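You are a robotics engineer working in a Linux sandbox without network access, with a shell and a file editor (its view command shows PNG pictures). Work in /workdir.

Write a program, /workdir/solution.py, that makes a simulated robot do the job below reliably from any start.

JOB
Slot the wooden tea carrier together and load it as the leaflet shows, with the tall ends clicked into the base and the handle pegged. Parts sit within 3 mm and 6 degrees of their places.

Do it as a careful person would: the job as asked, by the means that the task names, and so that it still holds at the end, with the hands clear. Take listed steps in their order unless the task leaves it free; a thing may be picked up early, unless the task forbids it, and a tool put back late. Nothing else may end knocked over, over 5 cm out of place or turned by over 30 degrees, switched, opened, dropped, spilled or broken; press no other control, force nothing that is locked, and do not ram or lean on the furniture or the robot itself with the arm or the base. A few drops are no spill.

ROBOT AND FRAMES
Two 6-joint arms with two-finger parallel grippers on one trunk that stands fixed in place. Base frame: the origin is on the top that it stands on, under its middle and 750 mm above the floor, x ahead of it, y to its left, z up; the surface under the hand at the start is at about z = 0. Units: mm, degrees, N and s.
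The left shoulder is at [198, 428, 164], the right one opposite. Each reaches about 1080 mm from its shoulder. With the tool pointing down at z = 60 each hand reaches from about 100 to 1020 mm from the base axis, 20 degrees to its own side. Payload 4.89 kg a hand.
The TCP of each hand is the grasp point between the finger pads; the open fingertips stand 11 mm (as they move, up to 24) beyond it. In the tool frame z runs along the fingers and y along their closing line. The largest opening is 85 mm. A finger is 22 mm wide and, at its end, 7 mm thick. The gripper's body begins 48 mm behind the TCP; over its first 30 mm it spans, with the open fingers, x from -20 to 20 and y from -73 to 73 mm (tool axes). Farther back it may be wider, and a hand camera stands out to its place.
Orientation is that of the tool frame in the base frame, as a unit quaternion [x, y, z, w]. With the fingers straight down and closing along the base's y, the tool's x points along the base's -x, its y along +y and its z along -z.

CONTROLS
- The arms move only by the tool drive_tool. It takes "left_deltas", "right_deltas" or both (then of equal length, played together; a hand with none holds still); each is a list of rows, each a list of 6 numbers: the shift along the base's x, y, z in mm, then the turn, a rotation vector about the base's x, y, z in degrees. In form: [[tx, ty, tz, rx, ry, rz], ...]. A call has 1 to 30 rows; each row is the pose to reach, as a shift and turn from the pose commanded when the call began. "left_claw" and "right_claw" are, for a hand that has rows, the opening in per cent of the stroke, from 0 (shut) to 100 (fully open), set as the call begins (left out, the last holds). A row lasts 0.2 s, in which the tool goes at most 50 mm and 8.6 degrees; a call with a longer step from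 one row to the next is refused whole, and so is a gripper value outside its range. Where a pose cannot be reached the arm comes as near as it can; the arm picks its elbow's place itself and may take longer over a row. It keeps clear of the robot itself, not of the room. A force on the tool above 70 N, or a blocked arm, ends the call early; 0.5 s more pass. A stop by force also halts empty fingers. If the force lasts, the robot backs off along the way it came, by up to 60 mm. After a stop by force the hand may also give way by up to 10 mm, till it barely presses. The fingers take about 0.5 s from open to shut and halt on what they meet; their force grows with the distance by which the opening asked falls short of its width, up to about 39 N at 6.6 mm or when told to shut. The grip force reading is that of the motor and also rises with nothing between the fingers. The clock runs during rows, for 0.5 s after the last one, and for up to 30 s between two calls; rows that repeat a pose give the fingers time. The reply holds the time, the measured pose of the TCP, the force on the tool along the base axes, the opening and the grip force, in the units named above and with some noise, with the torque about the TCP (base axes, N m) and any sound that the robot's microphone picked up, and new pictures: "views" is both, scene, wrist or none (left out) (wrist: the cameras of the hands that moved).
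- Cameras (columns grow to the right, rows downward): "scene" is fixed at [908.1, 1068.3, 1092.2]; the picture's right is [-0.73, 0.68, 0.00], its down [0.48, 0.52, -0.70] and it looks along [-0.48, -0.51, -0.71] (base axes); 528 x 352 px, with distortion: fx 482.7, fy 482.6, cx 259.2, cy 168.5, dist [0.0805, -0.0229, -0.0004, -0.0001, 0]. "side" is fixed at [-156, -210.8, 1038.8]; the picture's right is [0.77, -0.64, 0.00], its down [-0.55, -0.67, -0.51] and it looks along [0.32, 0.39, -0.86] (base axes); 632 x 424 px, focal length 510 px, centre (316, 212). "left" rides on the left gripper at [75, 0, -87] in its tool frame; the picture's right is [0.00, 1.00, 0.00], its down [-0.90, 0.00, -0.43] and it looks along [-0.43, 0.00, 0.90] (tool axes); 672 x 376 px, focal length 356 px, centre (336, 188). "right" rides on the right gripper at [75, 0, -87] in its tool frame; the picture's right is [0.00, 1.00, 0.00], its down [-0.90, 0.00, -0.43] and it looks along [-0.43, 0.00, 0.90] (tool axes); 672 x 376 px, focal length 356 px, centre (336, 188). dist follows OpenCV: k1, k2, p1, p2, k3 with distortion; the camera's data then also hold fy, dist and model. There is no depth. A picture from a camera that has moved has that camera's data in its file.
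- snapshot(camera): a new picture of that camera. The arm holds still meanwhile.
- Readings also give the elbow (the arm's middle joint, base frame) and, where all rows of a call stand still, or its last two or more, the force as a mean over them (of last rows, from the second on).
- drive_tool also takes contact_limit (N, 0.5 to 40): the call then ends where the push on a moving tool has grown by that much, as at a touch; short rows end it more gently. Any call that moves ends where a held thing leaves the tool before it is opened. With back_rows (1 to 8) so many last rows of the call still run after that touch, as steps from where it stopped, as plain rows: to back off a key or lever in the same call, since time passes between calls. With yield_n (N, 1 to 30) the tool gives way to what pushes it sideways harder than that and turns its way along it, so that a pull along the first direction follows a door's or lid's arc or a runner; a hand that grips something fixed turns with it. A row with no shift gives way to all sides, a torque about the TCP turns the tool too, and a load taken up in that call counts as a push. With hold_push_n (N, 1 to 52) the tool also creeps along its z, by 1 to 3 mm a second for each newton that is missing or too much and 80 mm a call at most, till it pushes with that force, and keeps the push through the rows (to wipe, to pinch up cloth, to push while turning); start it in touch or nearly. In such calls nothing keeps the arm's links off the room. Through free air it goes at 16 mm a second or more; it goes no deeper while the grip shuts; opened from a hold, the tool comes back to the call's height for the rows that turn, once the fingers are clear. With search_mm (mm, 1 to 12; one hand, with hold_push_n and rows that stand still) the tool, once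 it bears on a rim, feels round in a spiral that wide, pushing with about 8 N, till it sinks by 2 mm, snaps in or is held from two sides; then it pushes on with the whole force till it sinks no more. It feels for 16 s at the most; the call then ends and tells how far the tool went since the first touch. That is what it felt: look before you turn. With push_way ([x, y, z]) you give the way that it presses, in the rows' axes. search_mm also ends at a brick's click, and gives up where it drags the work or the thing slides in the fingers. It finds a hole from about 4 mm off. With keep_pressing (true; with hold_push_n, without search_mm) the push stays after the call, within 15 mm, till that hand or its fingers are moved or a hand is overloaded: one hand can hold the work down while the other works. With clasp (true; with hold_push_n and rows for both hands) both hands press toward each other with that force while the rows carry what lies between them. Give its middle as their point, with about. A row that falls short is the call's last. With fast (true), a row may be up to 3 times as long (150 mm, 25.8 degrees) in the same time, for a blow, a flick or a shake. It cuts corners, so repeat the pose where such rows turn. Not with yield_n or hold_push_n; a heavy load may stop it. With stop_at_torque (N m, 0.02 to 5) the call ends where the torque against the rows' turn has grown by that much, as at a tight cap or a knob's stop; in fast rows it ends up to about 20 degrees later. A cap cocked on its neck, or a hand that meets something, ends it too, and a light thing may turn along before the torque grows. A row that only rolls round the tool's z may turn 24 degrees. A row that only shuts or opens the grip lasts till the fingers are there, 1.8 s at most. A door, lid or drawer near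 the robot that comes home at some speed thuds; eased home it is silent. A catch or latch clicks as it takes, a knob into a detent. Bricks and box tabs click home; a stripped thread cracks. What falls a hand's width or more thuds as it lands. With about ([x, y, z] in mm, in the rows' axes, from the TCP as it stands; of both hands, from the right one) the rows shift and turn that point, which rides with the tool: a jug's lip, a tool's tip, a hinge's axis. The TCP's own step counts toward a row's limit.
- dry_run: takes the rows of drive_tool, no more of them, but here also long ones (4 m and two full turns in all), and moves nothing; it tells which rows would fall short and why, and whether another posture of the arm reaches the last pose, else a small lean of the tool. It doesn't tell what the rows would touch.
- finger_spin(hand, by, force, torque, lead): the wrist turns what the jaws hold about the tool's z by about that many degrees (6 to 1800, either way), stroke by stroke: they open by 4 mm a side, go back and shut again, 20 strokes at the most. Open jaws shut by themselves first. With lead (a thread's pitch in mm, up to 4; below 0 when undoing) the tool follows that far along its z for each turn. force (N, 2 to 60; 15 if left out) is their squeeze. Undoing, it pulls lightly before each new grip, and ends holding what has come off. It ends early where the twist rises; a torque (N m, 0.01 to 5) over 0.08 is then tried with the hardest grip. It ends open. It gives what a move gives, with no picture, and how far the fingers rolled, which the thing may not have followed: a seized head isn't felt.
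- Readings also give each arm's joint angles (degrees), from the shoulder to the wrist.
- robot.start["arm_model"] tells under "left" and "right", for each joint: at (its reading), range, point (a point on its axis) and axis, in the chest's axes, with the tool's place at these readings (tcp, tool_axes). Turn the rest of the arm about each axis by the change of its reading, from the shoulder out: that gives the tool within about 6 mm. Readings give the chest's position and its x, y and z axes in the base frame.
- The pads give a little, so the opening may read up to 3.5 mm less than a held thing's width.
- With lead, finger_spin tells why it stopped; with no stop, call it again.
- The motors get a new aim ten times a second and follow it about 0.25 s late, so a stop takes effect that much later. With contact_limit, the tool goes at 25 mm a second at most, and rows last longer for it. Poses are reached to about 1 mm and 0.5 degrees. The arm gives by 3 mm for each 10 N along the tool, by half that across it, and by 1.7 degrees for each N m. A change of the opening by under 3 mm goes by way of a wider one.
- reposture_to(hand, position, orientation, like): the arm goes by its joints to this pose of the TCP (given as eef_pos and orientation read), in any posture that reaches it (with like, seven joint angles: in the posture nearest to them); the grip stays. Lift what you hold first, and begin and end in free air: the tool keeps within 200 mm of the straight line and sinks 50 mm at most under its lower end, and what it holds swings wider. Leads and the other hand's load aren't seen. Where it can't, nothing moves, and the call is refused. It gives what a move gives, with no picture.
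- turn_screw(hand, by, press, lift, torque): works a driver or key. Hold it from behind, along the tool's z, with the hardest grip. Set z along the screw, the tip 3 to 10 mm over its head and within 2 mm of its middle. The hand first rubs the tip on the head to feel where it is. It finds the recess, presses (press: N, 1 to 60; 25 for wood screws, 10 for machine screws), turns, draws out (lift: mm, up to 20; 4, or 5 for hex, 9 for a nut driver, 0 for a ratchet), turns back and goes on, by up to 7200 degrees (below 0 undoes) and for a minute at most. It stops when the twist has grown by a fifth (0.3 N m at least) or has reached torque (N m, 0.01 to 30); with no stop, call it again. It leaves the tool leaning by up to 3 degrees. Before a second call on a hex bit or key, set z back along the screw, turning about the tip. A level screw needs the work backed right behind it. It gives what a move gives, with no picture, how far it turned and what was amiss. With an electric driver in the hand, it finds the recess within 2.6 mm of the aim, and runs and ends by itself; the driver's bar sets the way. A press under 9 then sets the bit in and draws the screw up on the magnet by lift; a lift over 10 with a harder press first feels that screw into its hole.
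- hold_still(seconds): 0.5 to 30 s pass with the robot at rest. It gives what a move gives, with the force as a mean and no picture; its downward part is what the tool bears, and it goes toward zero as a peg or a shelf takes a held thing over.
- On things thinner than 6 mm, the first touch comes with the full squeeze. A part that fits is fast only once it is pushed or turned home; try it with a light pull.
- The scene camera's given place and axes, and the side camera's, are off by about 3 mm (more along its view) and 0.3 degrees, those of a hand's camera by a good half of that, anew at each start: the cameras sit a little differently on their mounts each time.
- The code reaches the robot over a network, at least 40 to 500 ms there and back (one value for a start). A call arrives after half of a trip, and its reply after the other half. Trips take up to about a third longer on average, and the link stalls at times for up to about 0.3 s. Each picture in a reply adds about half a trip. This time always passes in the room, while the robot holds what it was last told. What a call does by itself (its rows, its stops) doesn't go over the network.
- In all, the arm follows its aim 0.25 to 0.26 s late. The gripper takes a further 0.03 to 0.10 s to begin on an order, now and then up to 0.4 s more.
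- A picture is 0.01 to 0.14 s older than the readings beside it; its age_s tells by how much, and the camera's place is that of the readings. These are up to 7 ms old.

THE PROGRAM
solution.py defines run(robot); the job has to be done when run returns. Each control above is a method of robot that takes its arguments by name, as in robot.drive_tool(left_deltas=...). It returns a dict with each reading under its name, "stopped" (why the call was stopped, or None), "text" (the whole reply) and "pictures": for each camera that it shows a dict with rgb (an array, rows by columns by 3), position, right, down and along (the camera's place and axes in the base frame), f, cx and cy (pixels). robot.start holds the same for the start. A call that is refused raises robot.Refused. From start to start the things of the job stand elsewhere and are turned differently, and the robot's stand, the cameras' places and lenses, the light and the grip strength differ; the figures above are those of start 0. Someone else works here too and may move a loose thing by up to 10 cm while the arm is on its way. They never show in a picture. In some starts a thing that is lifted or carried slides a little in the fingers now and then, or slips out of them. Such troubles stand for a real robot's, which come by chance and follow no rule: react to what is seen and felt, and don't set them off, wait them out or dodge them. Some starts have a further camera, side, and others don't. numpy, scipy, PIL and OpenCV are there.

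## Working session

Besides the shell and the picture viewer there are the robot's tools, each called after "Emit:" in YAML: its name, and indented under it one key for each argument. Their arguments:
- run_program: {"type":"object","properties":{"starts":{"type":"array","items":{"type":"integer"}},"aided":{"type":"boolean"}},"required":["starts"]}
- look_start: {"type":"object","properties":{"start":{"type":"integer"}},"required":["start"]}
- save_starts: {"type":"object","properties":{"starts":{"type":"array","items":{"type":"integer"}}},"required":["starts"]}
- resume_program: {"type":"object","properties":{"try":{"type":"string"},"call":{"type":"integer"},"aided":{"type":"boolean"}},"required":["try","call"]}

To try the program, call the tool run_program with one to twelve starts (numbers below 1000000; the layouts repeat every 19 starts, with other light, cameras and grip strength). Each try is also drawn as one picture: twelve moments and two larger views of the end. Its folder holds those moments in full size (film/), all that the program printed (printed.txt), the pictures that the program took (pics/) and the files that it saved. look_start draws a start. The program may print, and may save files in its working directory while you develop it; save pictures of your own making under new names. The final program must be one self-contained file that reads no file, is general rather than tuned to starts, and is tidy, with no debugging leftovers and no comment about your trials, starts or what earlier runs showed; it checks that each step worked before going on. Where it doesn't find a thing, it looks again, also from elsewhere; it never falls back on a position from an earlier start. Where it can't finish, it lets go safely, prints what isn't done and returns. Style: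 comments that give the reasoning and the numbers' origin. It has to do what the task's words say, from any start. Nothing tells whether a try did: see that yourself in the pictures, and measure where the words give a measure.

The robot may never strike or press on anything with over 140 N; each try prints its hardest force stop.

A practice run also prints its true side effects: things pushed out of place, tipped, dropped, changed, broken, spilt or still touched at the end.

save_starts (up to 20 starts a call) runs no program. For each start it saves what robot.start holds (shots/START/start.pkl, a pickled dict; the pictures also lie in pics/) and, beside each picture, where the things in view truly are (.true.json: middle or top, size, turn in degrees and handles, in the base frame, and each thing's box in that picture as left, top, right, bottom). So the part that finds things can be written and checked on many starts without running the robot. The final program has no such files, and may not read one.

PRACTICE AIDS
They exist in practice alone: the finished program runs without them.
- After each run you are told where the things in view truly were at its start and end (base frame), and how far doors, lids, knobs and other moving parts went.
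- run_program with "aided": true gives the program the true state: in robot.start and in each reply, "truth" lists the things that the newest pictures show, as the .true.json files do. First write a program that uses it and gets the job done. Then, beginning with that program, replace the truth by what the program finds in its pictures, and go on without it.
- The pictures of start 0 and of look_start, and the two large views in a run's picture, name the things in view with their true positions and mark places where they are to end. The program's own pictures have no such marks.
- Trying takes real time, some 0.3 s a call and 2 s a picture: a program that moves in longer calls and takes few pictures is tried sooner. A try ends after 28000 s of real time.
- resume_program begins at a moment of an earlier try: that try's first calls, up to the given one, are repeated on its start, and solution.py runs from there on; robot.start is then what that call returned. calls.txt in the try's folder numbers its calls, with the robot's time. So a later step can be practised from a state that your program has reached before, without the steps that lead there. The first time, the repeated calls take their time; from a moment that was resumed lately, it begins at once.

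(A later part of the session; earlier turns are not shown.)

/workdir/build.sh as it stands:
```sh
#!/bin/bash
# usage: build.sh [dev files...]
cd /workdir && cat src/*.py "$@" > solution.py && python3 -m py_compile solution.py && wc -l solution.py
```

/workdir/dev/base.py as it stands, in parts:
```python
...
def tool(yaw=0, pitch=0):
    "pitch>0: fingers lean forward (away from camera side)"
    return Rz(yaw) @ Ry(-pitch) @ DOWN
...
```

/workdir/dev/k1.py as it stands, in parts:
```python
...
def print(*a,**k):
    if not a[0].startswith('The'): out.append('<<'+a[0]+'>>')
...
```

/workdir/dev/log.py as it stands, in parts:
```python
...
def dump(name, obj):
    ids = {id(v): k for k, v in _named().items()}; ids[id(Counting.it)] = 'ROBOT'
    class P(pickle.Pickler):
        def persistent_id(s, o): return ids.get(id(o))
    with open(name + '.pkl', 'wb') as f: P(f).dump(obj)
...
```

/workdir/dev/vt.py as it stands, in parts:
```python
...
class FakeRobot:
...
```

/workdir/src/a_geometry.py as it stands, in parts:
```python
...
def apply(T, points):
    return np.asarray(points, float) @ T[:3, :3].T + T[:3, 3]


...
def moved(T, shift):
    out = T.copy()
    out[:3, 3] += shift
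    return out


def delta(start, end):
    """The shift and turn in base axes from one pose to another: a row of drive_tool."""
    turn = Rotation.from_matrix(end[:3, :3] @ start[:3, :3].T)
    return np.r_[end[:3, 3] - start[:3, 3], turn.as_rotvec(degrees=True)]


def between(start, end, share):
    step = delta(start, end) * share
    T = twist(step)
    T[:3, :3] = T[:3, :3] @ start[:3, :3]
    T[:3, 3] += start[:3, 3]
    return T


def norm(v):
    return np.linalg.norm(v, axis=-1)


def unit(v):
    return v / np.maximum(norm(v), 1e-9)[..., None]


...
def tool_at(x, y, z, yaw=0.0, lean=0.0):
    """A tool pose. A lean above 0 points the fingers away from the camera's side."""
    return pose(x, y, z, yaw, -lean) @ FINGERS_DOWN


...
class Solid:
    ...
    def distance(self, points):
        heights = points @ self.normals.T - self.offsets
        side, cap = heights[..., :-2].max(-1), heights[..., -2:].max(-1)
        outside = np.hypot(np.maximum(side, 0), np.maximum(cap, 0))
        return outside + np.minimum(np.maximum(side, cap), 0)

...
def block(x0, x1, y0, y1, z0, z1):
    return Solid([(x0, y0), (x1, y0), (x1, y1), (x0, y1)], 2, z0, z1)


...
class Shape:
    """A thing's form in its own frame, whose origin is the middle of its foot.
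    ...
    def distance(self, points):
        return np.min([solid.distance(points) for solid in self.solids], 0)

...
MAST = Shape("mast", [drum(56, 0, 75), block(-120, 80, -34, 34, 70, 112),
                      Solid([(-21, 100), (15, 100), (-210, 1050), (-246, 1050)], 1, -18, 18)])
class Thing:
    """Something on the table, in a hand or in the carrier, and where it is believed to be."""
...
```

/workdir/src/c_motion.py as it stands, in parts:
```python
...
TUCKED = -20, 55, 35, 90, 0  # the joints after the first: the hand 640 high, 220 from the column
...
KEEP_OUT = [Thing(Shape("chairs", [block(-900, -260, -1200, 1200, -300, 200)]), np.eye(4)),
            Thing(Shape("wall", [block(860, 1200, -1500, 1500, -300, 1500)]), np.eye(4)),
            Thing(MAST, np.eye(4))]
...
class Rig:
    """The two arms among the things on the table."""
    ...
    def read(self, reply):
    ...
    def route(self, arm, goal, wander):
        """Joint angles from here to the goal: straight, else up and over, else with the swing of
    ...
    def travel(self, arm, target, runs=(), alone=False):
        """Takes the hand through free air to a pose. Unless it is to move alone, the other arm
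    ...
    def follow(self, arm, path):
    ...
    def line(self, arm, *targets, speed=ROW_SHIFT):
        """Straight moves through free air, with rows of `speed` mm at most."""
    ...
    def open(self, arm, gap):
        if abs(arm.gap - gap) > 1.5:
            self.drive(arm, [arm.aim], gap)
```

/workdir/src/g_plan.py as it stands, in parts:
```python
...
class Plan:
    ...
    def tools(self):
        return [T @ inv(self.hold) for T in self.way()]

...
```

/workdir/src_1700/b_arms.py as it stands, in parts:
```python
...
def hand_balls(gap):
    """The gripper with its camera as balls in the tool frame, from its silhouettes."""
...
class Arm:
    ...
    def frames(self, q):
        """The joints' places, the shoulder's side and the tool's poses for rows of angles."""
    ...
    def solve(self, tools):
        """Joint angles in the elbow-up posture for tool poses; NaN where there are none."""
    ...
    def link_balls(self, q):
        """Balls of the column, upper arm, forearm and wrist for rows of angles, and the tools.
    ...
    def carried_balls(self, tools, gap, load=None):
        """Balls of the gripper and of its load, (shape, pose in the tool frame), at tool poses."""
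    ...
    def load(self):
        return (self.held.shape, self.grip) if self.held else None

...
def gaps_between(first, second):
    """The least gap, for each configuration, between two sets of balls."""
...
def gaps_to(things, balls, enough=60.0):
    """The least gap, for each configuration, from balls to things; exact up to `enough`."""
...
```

View /workdir/v/a.png

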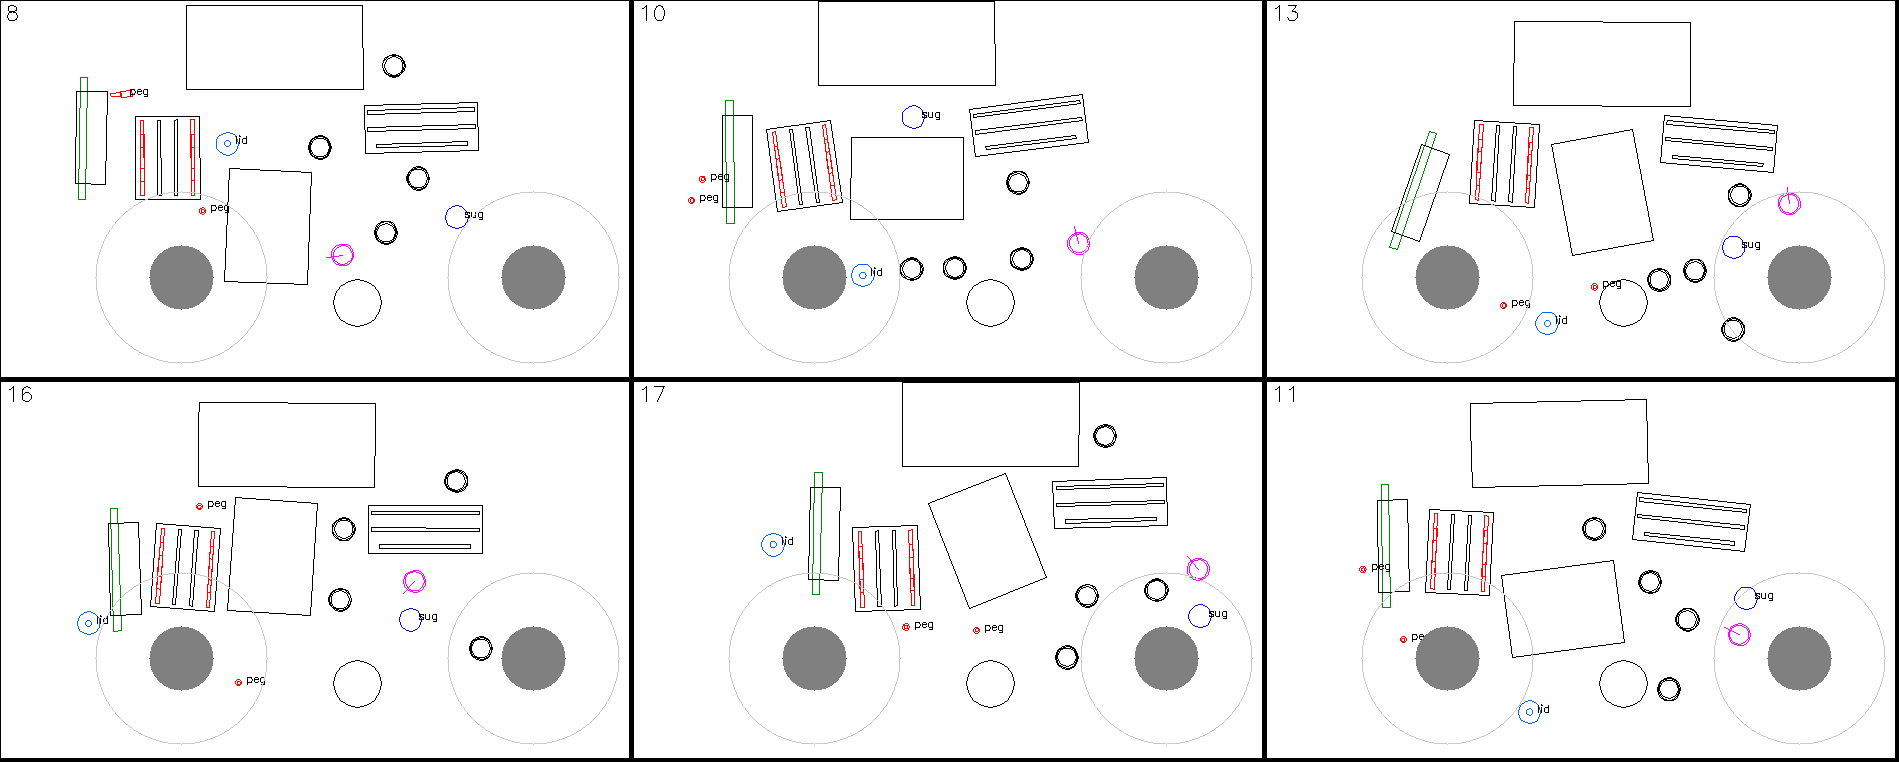

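```bash
cd /workdir; grep -l dry_run runs/*/calls.txt | head; grep -rn "dry_run" dev/*.py | head; head -30 dev/g1.py; grep -h -i "out of reach\|keeps clear\|own " runs/028_start49/log.txt runs/028_start52/log.txt | cut -c1-420 | head -8
```

```text
runs/006_start4/calls.txt
runs/009_start4/calls.txt
dev/e5.py:32:        try: r = robot.dry_run(**{a.name + '_deltas': rows})
dev/g1.py:36:            r = robot.dry_run(**{a.name + '_deltas': rows})['text']

import pickle, re, time
def run(robot):
    rig = Rig(robot); rng = np.random.default_rng(3); out = []
    for arm in rig.arms:
        rig.line(arm, moved(arm.tool, (420 - arm.tool[2, 3]) * Z))
    rig.things = [Thing(Shape("unknown", [block(400, 800, -700, 900, 0, 280)]), np.eye(4)), Thing(Shape("unknown", [block(250, 800, -200, 900, 0, 150)]), np.eye(4))]
    def rand(arm, lo, hi):
        while True:
            q = arm.solve(tool_at(rng.uniform(-50, 600), rng.uniform(-600, 600), rng.uniform(lo, hi), rng.uniform(-180, 180), rng.choice([0, 0, 0, 25, -25, 45, -45])))[0]
            if not np.isnan(q[0]): return q
    def gap(arm, q):
        o = rig.other(arm); links, tools = arm.link_balls(q); hand, _ = arm.carried_balls(tools, 85.)
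        return gaps_between(np.concatenate([*links[1:], hand], 1), o.all_balls(o.q)), rig.slack(arm, q, Run(None, 85.), partner=np.zeros((0, 4)))
    t0 = time.time()
    for k in range(10):
        o = rig.arms[k % 2]; a = rig.other(o)
        for _ in range(300):
            q = rand(o, 200, 450)
            if q[0] < -40: continue
            P = np.linspace(o.q, q, 25); g, s = gap(o, P)
            if g.min() > 90 and rig.slack(o, P).min() > 10:
                try: rig.follow(o, [o.q, q])
                except Trouble as e: print(e)
                break
        keep, rig.things = rig.things, []
        n = 0
        for _ in range(1500):
            q = rand(a, 40, 450); P = np.linspace(a.q, q, 12); g, s = gap(a, P)
            bad = np.nonzero(g < 0)[0]
   #7 t22 l 20  [429.2 511.  562.1] F [ 0.3 -0.3  0.3] gap 85.4 left hand out of reach, approached as far as the arm can: row 17 (row 17: the arm would meet the other arm; short by 12.0 mm and 1.0 degrees) left joints allow a turn about the tool's z of: [300.0, -40.0]
   #393 t698 l 6  [111.3 528.1 103.6] F [ 0.2  0.  -0.1] gap 32.1 left hand out of reach, approached as far as the arm can: row 5 (row 5: the arm would meet the robot's body; short by 10.0 mm and 0.0 degrees) left joints allow a turn about the tool's z of: [140.0, -200.0]
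   #404 t719 l 6  [111.1 534.   99.8] F [-0.3  0.3  0.4] gap 32.1 left hand out of reach, approached as far as the arm can: row 5 (row 5: the arm would meet the robot's body; short by 13.0 mm and 0.0 degrees) left joints allow a turn about the tool's z of: [320.0, -20.0]
   #414 t737 l 6  [110.1 533.  102.8] F [ 0.1 -0.1  0.5] gap 32.1 left hand out of reach, approached as far as the arm can: row 5 (row 5: the arm would meet the robot's body; short by 7.0 mm and 0.0 degrees) left joints allow a turn about the tool's z of: [330.0, -10.0]
   #420 t751 l 6  [113.2 529.9 104.1] F [-0.1  0.1  0.3] gap 32.1 left hand out of reach, approached as far as the arm can: row 5 (row 5: the arm would meet the robot's body; short by 14.0 mm and 0.0 degrees) left joints allow a turn about the tool's z of: [150.0, -190.0]
   #425 t760 l 6  [110.7 532.8 101.1] F [-0.4 -0.6  0.8] gap 32.1 left hand out of reach, approached as far as the arm can: row 5 (row 5: the arm would meet the robot's body; short by 11.0 mm and 0.0 degrees) left joints allow a turn about the tool's z of: [140.0, -200.0]
   #436 t782 l 6  [111.6 530.8 100.9] F [0.7 0.5 0.1] gap 32.1 left hand out of reach, approached as far as the arm can: row 5 (row 5: the arm would meet the robot's body; short by 10.0 mm and 0.0 degrees) left joints allow a turn about the tool's z of: [320.0, -20.0]
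   #446 t800 l 6  [112.4 531.5 101.8] F [ 0.2 -0.4 -0.6] gap 32.1 left hand out of reach, approached as far as the arm can: row 5 (row 5: the arm would meet the robot's body; short by 10.0 mm and 0.0 degrees) left joints allow a turn about the tool's z of: [330.0, -10.0]
```

```bash
cd /workdir; sed -n 30,60p dev/g1.py; head -c 1500 runs/009_start4/printed.txt; cat > dev/g2.py <<'EOF'

import pickle
def run(robot):
    rig = Rig(robot); rng = np.random.default_rng(3); out = []
    for arm in rig.arms:
        rig.line(arm, moved(arm.tool, (420 - arm.tool[2, 3]) * Z))
    rig.things = [Thing(Shape("unknown", [block(400, 800, -700, 900, 0, 280)]), np.eye(4)), Thing(Shape("unknown", [block(250, 800, -200, 900, 0, 150)]), np.eye(4))]
    arm, o = rig.arms[1], rig.arms[0]
    rig.follow(o, rig.route(o, np.r_[-90, TUCKED], 50))
    rig.travel(arm, tool_at(330, -330, 420), alone=True)
    keep, rig.things = rig.things, []
    def parts(q):
        (column, upper, fore, wrist), tools = arm.link_balls(q); hand, _ = arm.carried_balls(tools, arm.gap)
        return np.array([gaps_between(hand, column), gaps_between(hand, upper), gaps_between(np.concatenate([fore, wrist], 1), column), gaps_to([KEEP_OUT[2]], np.concatenate([upper, fore, wrist, hand], 1)), gaps_between(hand, fore)])
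    for gap, mode, count in ((32, 'col', 250), (72, 'col', 150), (32, 'mast', 150)):
        rig.open(arm, gap); n = 0
        for _ in range(30000):
            a, r = rng.uniform(-180, 180), rng.uniform(85, 170)
            c = arm.hub[:2] if mode == 'col' else np.zeros(2)
            r -= 25 * (mode == 'mast')
            spot = c + r * np.array([np.cos(np.radians(a)), np.sin(np.radians(a))])
            T = tool_at(*spot, rng.uniform(25, 90), rng.uniform(-180, 180), rng.choice([0, 15, 30, 45, 60, -15, -30, -45, -60, 75]))
            way = unit(np.r_[spot - c, 0]) * rng.uniform(0, 1) + Z * rng.uniform(0, 1); way = unit(way)
            poses = np.array([moved(T, d * way) for d in np.linspace(66, 0, 23)])
            q = arm.solve(poses)
            if np.isnan(q).any(): continue
            g = parts(q)
            if g[:4, 0].min() < 36 or g[:4, -1].min() > 14 or g[4].min() < 15: continue
            P = np.linspace(arm.q, q[0], 8)[1:-1]
            if parts(np.linspace(arm.q, q[0], 20))[:4].min() < 36: continue
            poses = np.vstack([arm.tools(P), poses])
            try: r = robot.dry_run(**{arm.name + '_deltas': [delta(arm.aim, T).tolist() for T in poses]})
            except robot.Refused as e: continue
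            out.append((mode, arm.gap, poses, r['text'])); n += 1
            if n < 3: print(r)
            if n >= count: break
    pickle.dump(out, open('probe.pkl', 'wb'))
EOF
./build.sh dev/g2.py
```

```text
            bad = np.nonzero(g < 0)[0]
            if not len(bad) or bad[0] < 2 or s[:bad[0] + 1].min() < 15: continue
            i = bad[0]; j = max([m for m in range(i) if g[m] > 110] or [0])
            F = np.linspace(P[j], P[i], 25); Q = np.vstack([np.linspace(a.q, P[j], 5)[1:], F])
            rows = [delta(a.aim, t).tolist() for t in a.tools(Q)]
            if norm(np.array(rows)[:, 3:]).max() > 170: continue
            r = robot.dry_run(**{a.name + '_deltas': rows})['text']
            m = re.search(r'\(row (\d+): ([^;]*);', r)
            out.append(dict(arm=a.name, Q=Q, other=o.q.copy(), row=int(m[1]) if m else None, why=m[2] if m else r))
            n += 1
            if n >= 22: break
        rig.things = keep
    print(len(out), time.time() - t0)
    pickle.dump(out, open('guard.pkl', 'wb'))
220 73.69175100326538
2563 solution.py
```

Emit:
run_program:
  starts: [4]

```text
start 4: the program crashed; ended at 4 s after 2 calls; force stops 0; side effects: none; picture: runs/029_start4/film.png
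truly, at the start (base frame, mm): grooved base middle [326.0, 105.0, 9.0], turned -77.0 degrees; cross board middle [337.0, 386.0, 31.0], turned -91.0 degrees; cross board middle [336.0, 346.0, 31.0], turned -91.0 degrees; centre board middle [380.0, -205.0, 26.0], turned -90.0 degrees; side rail middle [420.0, -205.0, 26.0], turned -90.0 degrees; side rail middle [460.0, -205.0, 26.0], turned -90.0 degrees; handle bar middle [299.0, 561.0, 31.0], turned -8.0 degrees; locking peg middle [526.0, 339.0, 25.0], turned -69.0 degrees; locking peg middle [130.0, 168.0, 25.0], turned -147.0 degrees; flowered tea cup middle [177.0, -163.0, 34.0], turned 167.0 degrees; flowered tea cup middle [89.0, 80.0, 34.0], turned 112.0 degrees; flowered tea cup middle [272.0, -168.0, 34.0], turned 19.0 degrees; flowered tea cup middle [261.0, -402.0, 34.0], turned 49.0 degrees; steel creamer middle [177.0, -312.0, 37.0], turned -79.0 degrees; blue sugar pot middle [566.0, -257.0, 29.0], turned 58.0 degrees; blue pot lid middle [15.0, 267.0, 14.0], turned -133.0 degrees
truly, at the end (base frame, mm): grooved base middle [326.0, 105.0, 9.0], turned -77.0 degrees; cross board middle [337.0, 386.0, 31.0], turned -91.0 degrees; cross board middle [336.0, 346.0, 31.0], turned -91.0 degrees; centre board middle [380.0, -205.0, 26.0], turned -90.0 degrees; side rail middle [420.0, -205.0, 26.0], turned -90.0 degrees; side rail middle [460.0, -205.0, 26.0], turned -90.0 degrees; handle bar middle [299.0, 561.0, 31.0], turned -8.0 degrees; locking peg middle [526.0, 339.0, 25.0], turned -69.0 degrees; locking peg middle [130.0, 168.0, 25.0], turned -147.0 degrees; flowered tea cup middle [177.0, -163.0, 34.0], turned 167.0 degrees; flowered tea cup middle [89.0, 80.0, 34.0], turned 112.0 degrees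; flowered tea cup middle [272.0, -168.0, 34.0], turned 19.0 degrees; flowered tea cup middle [261.0, -402.0, 34.0], turned 49.0 degrees; steel creamer middle [177.0, -312.0, 37.0], turned -79.0 degrees; blue sugar pot middle [566.0, -257.0, 29.0], turned 58.0 degrees; blue pot lid middle [15.0, 267.0, 14.0], turned -133.0 degrees
Traceback (most recent call last):
  File "solution.py", line 2535, in run
    rig.follow(o, rig.route(o, np.r_[-90, TUCKED], 50))
    ~~~~~~~~~~^^^^^^^^^^^^^^^^^^^^^^^^^^^^^^^^^^^^^^^^^
  File "solution.py", line 904, in follow
    for start, end in zip(path, path[1:]):
                                ~~~~^^^^
TypeError: 'NoneType' object is not subscriptable
```

```bash
cd /workdir; sed -i 's/    rig.follow(o, rig.route(o, np.r_\[-90, TUCKED\], 50))/    pass/' dev/g2.py; ./build.sh dev/g2.py
```

```text
2563 solution.py
```

Emit:
run_program:
  starts: [4]

```text
start 4: the program ran to its end; ended at 102 s after 556 calls; force stops 0; side effects: none; picture: runs/030_start4/film.png
truly, at the start (base frame, mm): grooved base middle [326.0, 105.0, 9.0], turned -77.0 degrees; cross board middle [337.0, 386.0, 31.0], turned -91.0 degrees; cross board middle [336.0, 346.0, 31.0], turned -91.0 degrees; centre board middle [380.0, -205.0, 26.0], turned -90.0 degrees; side rail middle [420.0, -205.0, 26.0], turned -90.0 degrees; side rail middle [460.0, -205.0, 26.0], turned -90.0 degrees; handle bar middle [299.0, 561.0, 31.0], turned -8.0 degrees; locking peg middle [526.0, 339.0, 25.0], turned -69.0 degrees; locking peg middle [130.0, 168.0, 25.0], turned -147.0 degrees; flowered tea cup middle [177.0, -163.0, 34.0], turned 167.0 degrees; flowered tea cup middle [89.0, 80.0, 34.0], turned 112.0 degrees; flowered tea cup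 middle [272.0, -168.0, 34.0], turned 19.0 degrees; flowered tea cup middle [261.0, -402.0, 34.0], turned 49.0 degrees; steel creamer middle [177.0, -312.0, 37.0], turned -79.0 degrees; blue sugar pot middle [566.0, -257.0, 29.0], turned 58.0 degrees; blue pot lid middle [15.0, 267.0, 14.0], turned -133.0 degrees
truly, at the end (base frame, mm): grooved base middle [326.0, 105.0, 9.0], turned -77.0 degrees; cross board middle [337.0, 386.0, 31.0], turned -91.0 degrees; cross board middle [336.0, 346.0, 31.0], turned -91.0 degrees; centre board middle [380.0, -205.0, 26.0], turned -90.0 degrees; side rail middle [420.0, -205.0, 26.0], turned -90.0 degrees; side rail middle [460.0, -205.0, 26.0], turned -90.0 degrees; handle bar middle [299.0, 561.0, 31.0], turned -8.0 degrees; locking peg middle [526.0, 339.0, 25.0], turned -69.0 degrees; locking peg middle [130.0, 168.0, 25.0], turned -147.0 degrees; flowered tea cup middle [177.0, -163.0, 34.0], turned 167.0 degrees; flowered tea cup middle [89.0, 80.0, 34.0], turned 112.0 degrees; flowered tea cup middle [272.0, -168.0, 34.0], turned 19.0 degrees; flowered tea cup middle [261.0, -402.0, 34.0], turned 49.0 degrees; steel creamer middle [177.0, -312.0, 37.0], turned -79.0 degrees; blue sugar pot middle [566.0, -257.0, 29.0], turned 58.0 degrees; blue pot lid middle [15.0, 267.0, 14.0], turned -133.0 degrees
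22, 23, 24, 25, 26, 27, 28, 29 (row 22: the arm would meet the robot's body; short by 6.0 mm and 0.0 degrees; no clear posture reaches the last pose from here; it does with the tool turned by [-14.0, 3.0, 3.0] degrees about the base axes)", 'right hand would fall short': "row 22, 23, 24, 25, 26, 27, 28, 29 (row 22: the arm would meet the robot's body; short by 6.0 mm and 0.0 degrees; no clear posture reaches the last pose from here; it does with the tool turned by [-14.0, 3.0, 3.0] degrees about the base axes)", 'pictures': {}}
{'stopped': None, 'text': "right hand would fall short: row 28, 29 (row 28: the arm would meet the robot's body; short by 6.0 mm and 0.0 degrees; no clear posture reaches the last pose from here; it does with the tool turned by [8.0, 10.0, 7.0] degrees about the base axes)", 'right hand would fall short': "row 28, 29 (row 28: the arm would meet the robot's body; short by 6.0 mm and 0.0 degrees; no clear posture reaches the last pose from here; it does with the tool turned by [8.0, 10.0, 7.0] degrees about the base axes)", 'pictures': {}}
{'stopped': None, 'text': "right hand would fall short: row 19, 20, 21, 22, 23, 24, 25, 26, 27, 28, 29 (row 19: the arm would meet the robot's body; short by 5.0 mm and 0.0 degrees; no clear posture reaches the last pose from here; it does with the tool turned by [7.0, 8.0, 11.0] degrees about the base axes)", 'right hand would fall short': "row 19, 20, 21, 22, 23, 24, 25, 26, 27, 28, 29 (row 19: the arm would meet the robot's body; short by 5.0 mm and 0.0 degrees; no clear posture reaches the last pose from here; it does with the tool turned by [7.0, 8.0, 11.0] degrees about the base axes)", 'pictures': {}}
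{'stopped': None, 'text': 'every row is in reach', 'every row is in reach': '', 'pictures': {}}
{'stopped': None, 'text': 'right hand would fall short: row 6, 7, 8, 9, 10, 11, 12, 13, 14, 15, 16, 17, 18, 19, 20, 21, 22, 23, 24, 25, 26, 27, 28, 29 (row 6: the arm would meet the other arm; short by 38.0 mm and 93.0 degrees; no clear posture reaches the last pose from here; it does with the tool turned by [13.0, 5.0, -5.0] degrees about the base axes)', 'right hand would fall short': 'row 6, 7, 8, 9, 10, 11, 12, 13, 14, 15, 16, 17, 18, 19, 20, 21, 22, 23, 24, 25, 26, 27, 28, 29 (row 6: the arm would meet the other arm; short by 38.0 mm and 93.0 degrees; no clear posture reaches the last pose from here; it does with the tool turned by [13.0, 5.0, -5.0] degrees about the base axes)', 'pictures': {}}
```

```bash
cd /workdir; cat > dev/g3.py <<'EOF'
exec(open('/workdir/dev/off.py').read())
out=load('/workdir/runs/030_start4/probe.pkl'); rig=Rig(FakeRobot(4)); arm=rig.arms[1]
rows=[]
for mode,gap,poses,text in out:
    m=re.search(r'\(row (\d+): ([^;]*);',text)
    row=int(m[1])-1 if m else 29; why=m[2] if m else 'ok'
    if row<7 or 'other arm' in why: continue
    rows.append((mode,gap,poses,row,why))
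print(collections.Counter((r[0],round(r[1]),r[4]) for r in rows))
def parts(q,gap):
    (column, upper, fore, wrist), tools = arm.link_balls(q); hand, _ = arm.carried_balls(tools, gap)
    return np.array([gaps_between(hand, column), gaps_between(hand, upper), gaps_between(np.concatenate([fore, wrist], 1), column), gaps_to([KEEP_OUT[2]], np.concatenate([upper, fore, wrist, hand], 1))])
if __name__=='__main__':
  R=[]
  for mode,gap,poses,row,why in rows:
    q=arm.solve(poses[min(row,28)]); g=parts(q,gap)[:,0]; k=g.argmin()
    (column, upper, fore, wrist), tools = arm.link_balls(q); hand, _ = arm.carried_balls(tools, gap)
    # which hand ball is nearest
    other=[column,upper,column,None][k]
    if k<2:
        d=norm(hand[0,:,None,:3]-other[0,None,:,:3])-hand[0,:,None,3]-other[0,None,:,3]; i,j=np.unravel_index(d.argmin(),d.shape)
        R.append((k,why=='ok',g[k],*hand_balls(round(gap))[i],hand[0,i,2],j))
    elif k==3:
        mv=np.concatenate([upper, fore, wrist, hand], 1)[0]; d=MAST.distance(mv[:,:3])-mv[:,3]; i=d.argmin(); nh=len(mv)-len(hand[0])
        R.append((k,why=='ok',g[k],*(hand_balls(round(gap))[i-nh] if i>=nh else (0,0,-999,0)),mv[i,2],np.argmin([s.distance(mv[i:i+1,:3])[0] for s in MAST.solids])))
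    else: R.append((k,why=='ok',g[k],0,0,0,0,0,0))
  R=np.array(R)
  for k in range(4):
    S=R[(R[:,0]==k)&(R[:,1]==0)]; print('kind',k,len(S),'passed',((R[:,0]==k)&(R[:,1]==1)).sum())
    if k==2: print(np.percentile(S[:,2],[0,10,50,90,100]) if len(S) else ''); continue
    for name,sel in (('tip',S[:,5]>-25),('link',(S[:,5]<=-25)&(S[:,5]>-90)&(np.abs(S[:,3])<20)),('cam',(S[:,3]>40)),('back',(S[:,3]<-30)),('body',(S[:,5]<=-90)&(np.abs(S[:,3])<30))):
        for j in np.unique(S[sel][:,8]):
            s=S[sel&(S[:,8]==j)]; print('  ',name,int(j),len(s),np.percentile(s[:,2],[0,10,50,90,100]),'z',s[:,7].min().round(),s[:,7].max().round())
EOF
python3 dev/g3.py
```

```text
Counter({('col', 31, "the arm would meet the robot's body"): 192, ('col', 72, "the arm would meet the robot's body"): 119, ('mast', 32, 'ok'): 91, ('col', 72, 'ok'): 6, ('col', 31, 'ok'): 5, ('mast', 32, "the arm would meet the robot's body"): 4})
kind 0 117 passed 0
   tip 0 22 [ 8.37 25.92 30.08 33.26 34.86] z 21.0 51.0
   tip 1 18 [22.38 28.68 34.35 38.1  39.42] z 54.0 64.0
   tip 2 53 [ 6.67 16.34 29.41 37.82 40.85] z 65.0 96.0
   tip 3 3 [17.4  18.53 23.05 23.16 23.18] z 97.0 100.0
   link 2 3 [28.   28.7  31.49 33.9  34.51] z 82.0 88.0
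   link 3 11 [ 6.93  9.19 20.57 25.65 32.02] z 99.0 124.0
   link 4 2 [14.64 14.86 15.74 16.62 16.84] z 129.0 133.0
   cam 5 5 [12.79 14.84 22.38 24.03 24.68] z 173.0 204.0
kind 1 194 passed 11
   tip 2 1 [26.74 26.74 26.74 26.74 26.74] z 103.0 103.0
   link 0 10 [ 0.31  1.22 11.42 15.18 16.76] z 142.0 161.0
   link 1 28 [ 7.7  11.58 17.93 25.64 31.35] z 126.0 179.0
   link 2 28 [17.17 18.49 21.14 23.7  26.68] z 116.0 186.0
   link 3 1 [20.16 20.16 20.16 20.16 20.16] z 181.0 181.0
   cam 0 25 [-4.11 -1.95  7.77 18.84 29.18] z 151.0 220.0
   cam 1 37 [ 5.81  8.08 13.36 25.01 32.21] z 160.0 231.0
   cam 2 45 [10.93 12.12 13.59 15.44 27.05] z 152.0 235.0
   cam 3 4 [-1.25  2.76 12.9  13.86 13.93] z 159.0 192.0
   cam 4 3 [ 5.1   5.27  5.93 16.36 18.97] z 211.0 228.0
   back 1 11 [19.75 21.57 24.46 25.6  25.75] z 160.0 202.0
   back 2 1 [33.47 33.47 33.47 33.47 33.47] z 164.0 164.0
kind 2 0 passed 0

kind 3 4 passed 91
   tip 0 1 [-7.05 -7.05 -7.05 -7.05 -7.05] z 49.0 49.0
   link 1 2 [-8.71 -8.51 -7.7  -6.89 -6.68] z 103.0 114.0
   cam 2 1 [0.59 0.59 0.59 0.59 0.59] z 146.0 146.0
```

```bash
cd /workdir; cat > dev/g4.py <<'EOF'
__name__='x'; exec(open('/workdir/dev/g3.py').read())
from scipy.optimize import least_squares
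D=[]
for mode,gap,poses,row,why in rows:
    if mode!='col' or why=='ok': continue
    T=between(poses[row-1],poses[row],0.0); q=arm.solve(T)[0]
    if row==7 and 0: continue
    g=parts(q,gap)[:,0]
    D.append((T,q,gap,g,row))
print(len(D), collections.Counter(d[4] for d in D))
import matplotlib; matplotlib.use('Agg'); import matplotlib.pyplot as plt
fig,ax=plt.subplots(1,2,figsize=(16,8))
for T,q,gap,g,row in D:
    k=g.argmin(); hb=hand_balls(round(gap)); P=apply(T,hb[:,:3]); r=norm(P[:,:2]-arm.hub[:2])-hb[:,3]
    if k==0:
        s=P[:,2]<115
        if s.any():
            i=np.where(s)[0][r[s].argmin()]; ax[0].plot(r[i],P[i,2],'ro' if gap<50 else 'bo',ms=4,alpha=.3 if row<=7 else 1)
        ax[1].plot(norm(T[:2,3]-arm.hub[:2]),T[2,3],'ro' if gap<50 else 'bo',ms=4)
ax[0].grid(); ax[1].grid(); plt.savefig('/workdir/v/a.png',dpi=70)
EOF
python3 dev/g4.py
```

```text
Counter({('col', 31, "the arm would meet the robot's body"): 192, ('col', 72, "the arm would meet the robot's body"): 119, ('mast', 32, 'ok'): 91, ('col', 72, 'ok'): 6, ('col', 31, 'ok'): 5, ('mast', 32, "the arm would meet the robot's body"): 4})
311 Counter({19: 26, 20: 25, 21: 24, 17: 24, 14: 24, 15: 23, 22: 21, 16: 19, 18: 19, 13: 17, 24: 16, 23: 15, 12: 13, 25: 10, 26: 9, 27: 7, 28: 6, 11: 5, 10: 4, 9: 3, 8: 1})Traceback (most recent call last):
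  File "/workdir/dev/g4.py", line 11, in <module>
    import matplotlib; matplotlib.use('Agg'); import matplotlib.pyplot as plt
    ^^^^^^^^^^^^^^^^^
ModuleNotFoundError: No module named 'matplotlib'
```

```bash
cd /workdir; cat > dev/g4.py <<'EOF'
__name__='x'; exec(open('/workdir/dev/g3.py').read())
from scipy.optimize import least_squares
D=[]
for mode,gap,poses,row,why in rows:
    if mode!='col' or why=='ok': continue
    T=between(poses[row-1],poses[row],0.0); q=arm.solve(T)[0]
    (elbow, wrist1, wrist2, wrist3, link, ahead, across), tools = arm.frames(q)
    hb=hand_balls(round(gap))
    D.append((T,q,gap,apply(T,hb[:,:3]),hb[:,3],across[0],elbow[0],parts(q,gap)[:,0]))
def seg(P,a,b):
    t=np.clip((P-a)@(b-a)/((b-a)@(b-a)),0,1); return norm(P-a-t[:,None]*(b-a))
def cyl(P,a,b,r):
    L=norm(b-a); u=(b-a)/L; t=(P-a)@u; rad=norm(P-a-t[:,None]*u)-r; ax=np.maximum(-t,t-L)
    return np.hypot(np.maximum(rad,0),np.maximum(ax,0))+np.minimum(np.maximum(rad,ax),0)
print(arm.offsets)
im=np.full((900,900,3),255,np.uint8)
for v in range(0,300,20):
    cv2.line(im,(v*3,0),(v*3,900),(220,220,220)); cv2.line(im,(0,900-v*3),(900,900-v*3),(220,220,220)); cv2.putText(im,str(v),(v*3,895),0,.4,0); cv2.putText(im,str(v),(0,900-v*3),0,.4,0)
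for T,q,gap,P,r,ac,el,g in D:
    if g.argmin()==0:
        (column, upper, fore, wrist), tools = arm.link_balls(q)
        d=(norm(P[:,None]-column[0,None,:,:3])-column[0,None,:,3]).min(1)-r; i=d.argmin()
        cv2.circle(im,(int(3*(norm(P[i,:2]-arm.hub[:2])-r[i])),int(900-3*P[i,2])),4,(0,0,255) if gap<50 else (255,0,0),-1)
        cv2.circle(im,(int(3*(norm(T[:2,3]-arm.hub[:2]))+300),int(900-3*T[2,3])),4,(0,150,255) if gap<50 else (255,150,0),-1)
cv2.imwrite('/workdir/v/a.png',im)
EOF
python3 dev/g4.py
```

```text
Counter({('col', 31, "the arm would meet the robot's body"): 192, ('col', 72, "the arm would meet the robot's body"): 119, ('mast', 32, 'ok'): 91, ('col', 72, 'ok'): 6, ('col', 31, 'ok'): 5, ('mast', 32, "the arm would meet the robot's body"): 4})
[138.     7.   134.18]
```

View /workdir/v/a.png

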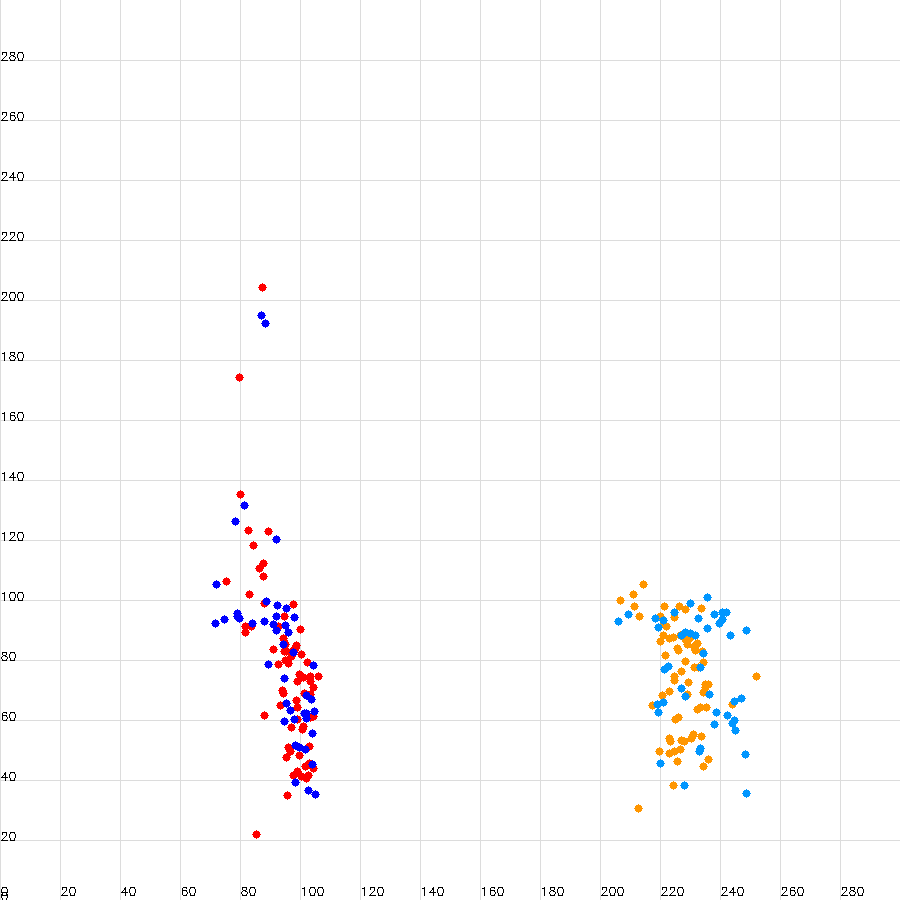

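```bash
cd /workdir; for r in 027_start24 027_start26 028_start39 028_start44; do echo == $r; grep -n -B6 -A1 -m1 "slipped out\|left the\|thud" runs/$r/log.txt | cut -c1-230; done; grep -c "" runs/028_start44/calls.txt; grep -h "thud" runs/02[78]*/log.txt | cut -c1-200
```

```text
== 027_start24
198-   #138 t274 r 4  [367.2 271.5  68. ] F [ 1.   0.8 -0.8] gap 8.1 right joints allow a turn about the tool's z of: [280.0, -60.0]
199-   #139 t276 r 6  [366.8 271.3 206.8] F [-0.4  0.  -0.6] gap 8.1 right joints allow a turn about the tool's z of: [280.0, -60.0]
200-== step at #139 real 297s cpu 29s
201-   #140 t279 r 10  [333.8 -45.2 205.4] F [-0.6 -0.2 -0.9] gap 8.1 right joints allow a turn about the tool's z of: [310.0, -40.0]
202-   #141 snap right
203- confirm base True [-0.2 -0.1 -0. ] 0.71
204:   #142 t282 r 9  [335.  -45.7  72.4] F [ 0.  -0.5  0.4] gap 0.0 right joints allow a turn about the tool's z of: [310.0, -40.0] stopped in row 9 (right hand): the held thing left the tool; the commanded pose is now the measur
205->> Trouble: the cross board slipped out of the right hand.
== 027_start26
704-   #526 t908 l 2  [251.4 -32.2 100.6] F [ 0.1  0.2 -0.2] gap 22.2 left joints allow a turn about the tool's z of: [210.0, -140.0]
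705-   #527 t909 l 2  [251.2 -32.1  99.4] F [-0.3 -0.3 -0.1] gap 22.2 left joints allow a turn about the tool's z of: [210.0, -130.0]
706-   #528 t911 l 6 {'contact_limit': 5} [250.9 -31.8  78.3] F [-0.4 -0.3 -0.3] gap 22.2 left joints allow a turn about the tool's z of: [210.0, -130.0]
707-   #529 t912 l 1 {'left_claw': 0.0} [250.7 -31.7  78.7] F [-1.8  0.7  1.5] gap 6.1 left joints allow a turn about the tool's z of: [210.0, -130.0]
708- grasped at [257.6  -8.5   0.    0.   -0.   -0. ] hold off [-0.7  0.   0.   0.   0.   0. ]
709-   #530 t914 l 4  [250.7 -31.6  99. ] F [-0.4  0.3  0.4] gap 8.3 left joints allow a turn about the tool's z of: [210.0, -130.0]
710:   #531 t915 l 6  [251.1 -32.1 114.8] F [-0.8 -0.1 -0.6] gap 0.1 left joints allow a turn about the tool's z of: [210.0, -130.0] stopped in row 3 (left hand): the held thing left the tool; the commanded pose is now the measure
711->> Trouble: the cup slipped out of the left hand.
== 028_start39
319-   #229 t431 r 2  [ 416.6 -384.1   80.2] F [-0.1  1.7 -0.2] gap 23.8 right joints allow a turn about the tool's z of: [270.0, -70.0]
320-   #230 t432 r 2  [ 416.7 -383.9   79. ] F [-0.1  0.2 -0.7] gap 23.8 right joints allow a turn about the tool's z of: [270.0, -70.0]
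321-   #231 t434 r 9 {'contact_limit': 5} [ 416.2 -384.7   44.2] F [ 0.  -0.1  0.1] gap 23.8 right joints allow a turn about the tool's z of: [270.0, -70.0]
322-   #232 t436 r 1 {'right_claw': 0.0} [ 416.3 -384.6   44.4] F [-0.7 -0.2  0.9] gap 7.9 right joints allow a turn about the tool's z of: [270.0, -70.0]
323- grasped at [ 416.4 -383.8    5.   -93.4   -0.    -0.1] hold off [-0.8  0.  -0.7  0.   0.1  0. ]
324-   #233 t437 r 4  [ 416.9 -384.9   64.8] F [-0.4 -0.1 -0.8] gap 7.9 right joints allow a turn about the tool's z of: [270.0, -70.0]
325:   #234 t439 r 6  [ 415.5 -383.8  201.6] F [-0.2  0.1 -0.4] gap 3.2 right joints allow a turn about the tool's z of: [270.0, -70.0] heard: thud
326-== step at #234 real 443s cpu 29s
== 028_start44
79-   #53 t106 l 13 {'contact_limit': 5} [365.  319.2 122.4] F [ 0.4 -0.5  0.2] gap 23.7 left joints allow a turn about the tool's z of: [170.0, -170.0]
80-   #54 t107 l 1 {'left_claw': 0.0} [364.9 319.2 122.5] F [ 0.6  0.2 -0.3] gap 8.1 left joints allow a turn about the tool's z of: [170.0, -170.0]
81- grasped at [364.7 317.9   5.    7.3   0.   -0.3] hold off [ 0.4  0.  -1.   0.   0.1  0. ]
82-   #55 t109 l 4  [365.1 319.3 143. ] F [ 0.6 -0.7 -0.2] gap 8.1 left joints allow a turn about the tool's z of: [170.0, -170.0]
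83-   #56 t110 l 6  [363.9 319.  283.2] F [-0.2 -0.6 -1.3] gap 8.1 left joints allow a turn about the tool's z of: [170.0, -170.0]
84-== step at #56 real 152s cpu 15s
85:   #57 t113 l 8  [383.4 104.9 283.9] F [0.7 0.  0.4] gap 0.0 left joints allow a turn about the tool's z of: [200.0, -150.0] heard: thud
86->> Trouble: the tall end slipped out of the left hand.
57
   #234 t439 r 6  [ 415.5 -383.8  201.6] F [-0.2  0.1 -0.4] gap 3.2 right joints allow a turn about the tool's z of: [270.0, -70.0] heard: thud
   #57 t113 l 8  [383.4 104.9 283.9] F [0.7 0.  0.4] gap 0.0 left joints allow a turn about the tool's z of: [200.0, -150.0] heard: thud
   #317 t610 l 8  [430.9 268.1 436.9] F [ 0.  -0.4 -1.5] gap 8.2 left joints allow a turn about the tool's z of: [330.0, -20.0] heard: pop, thud
```

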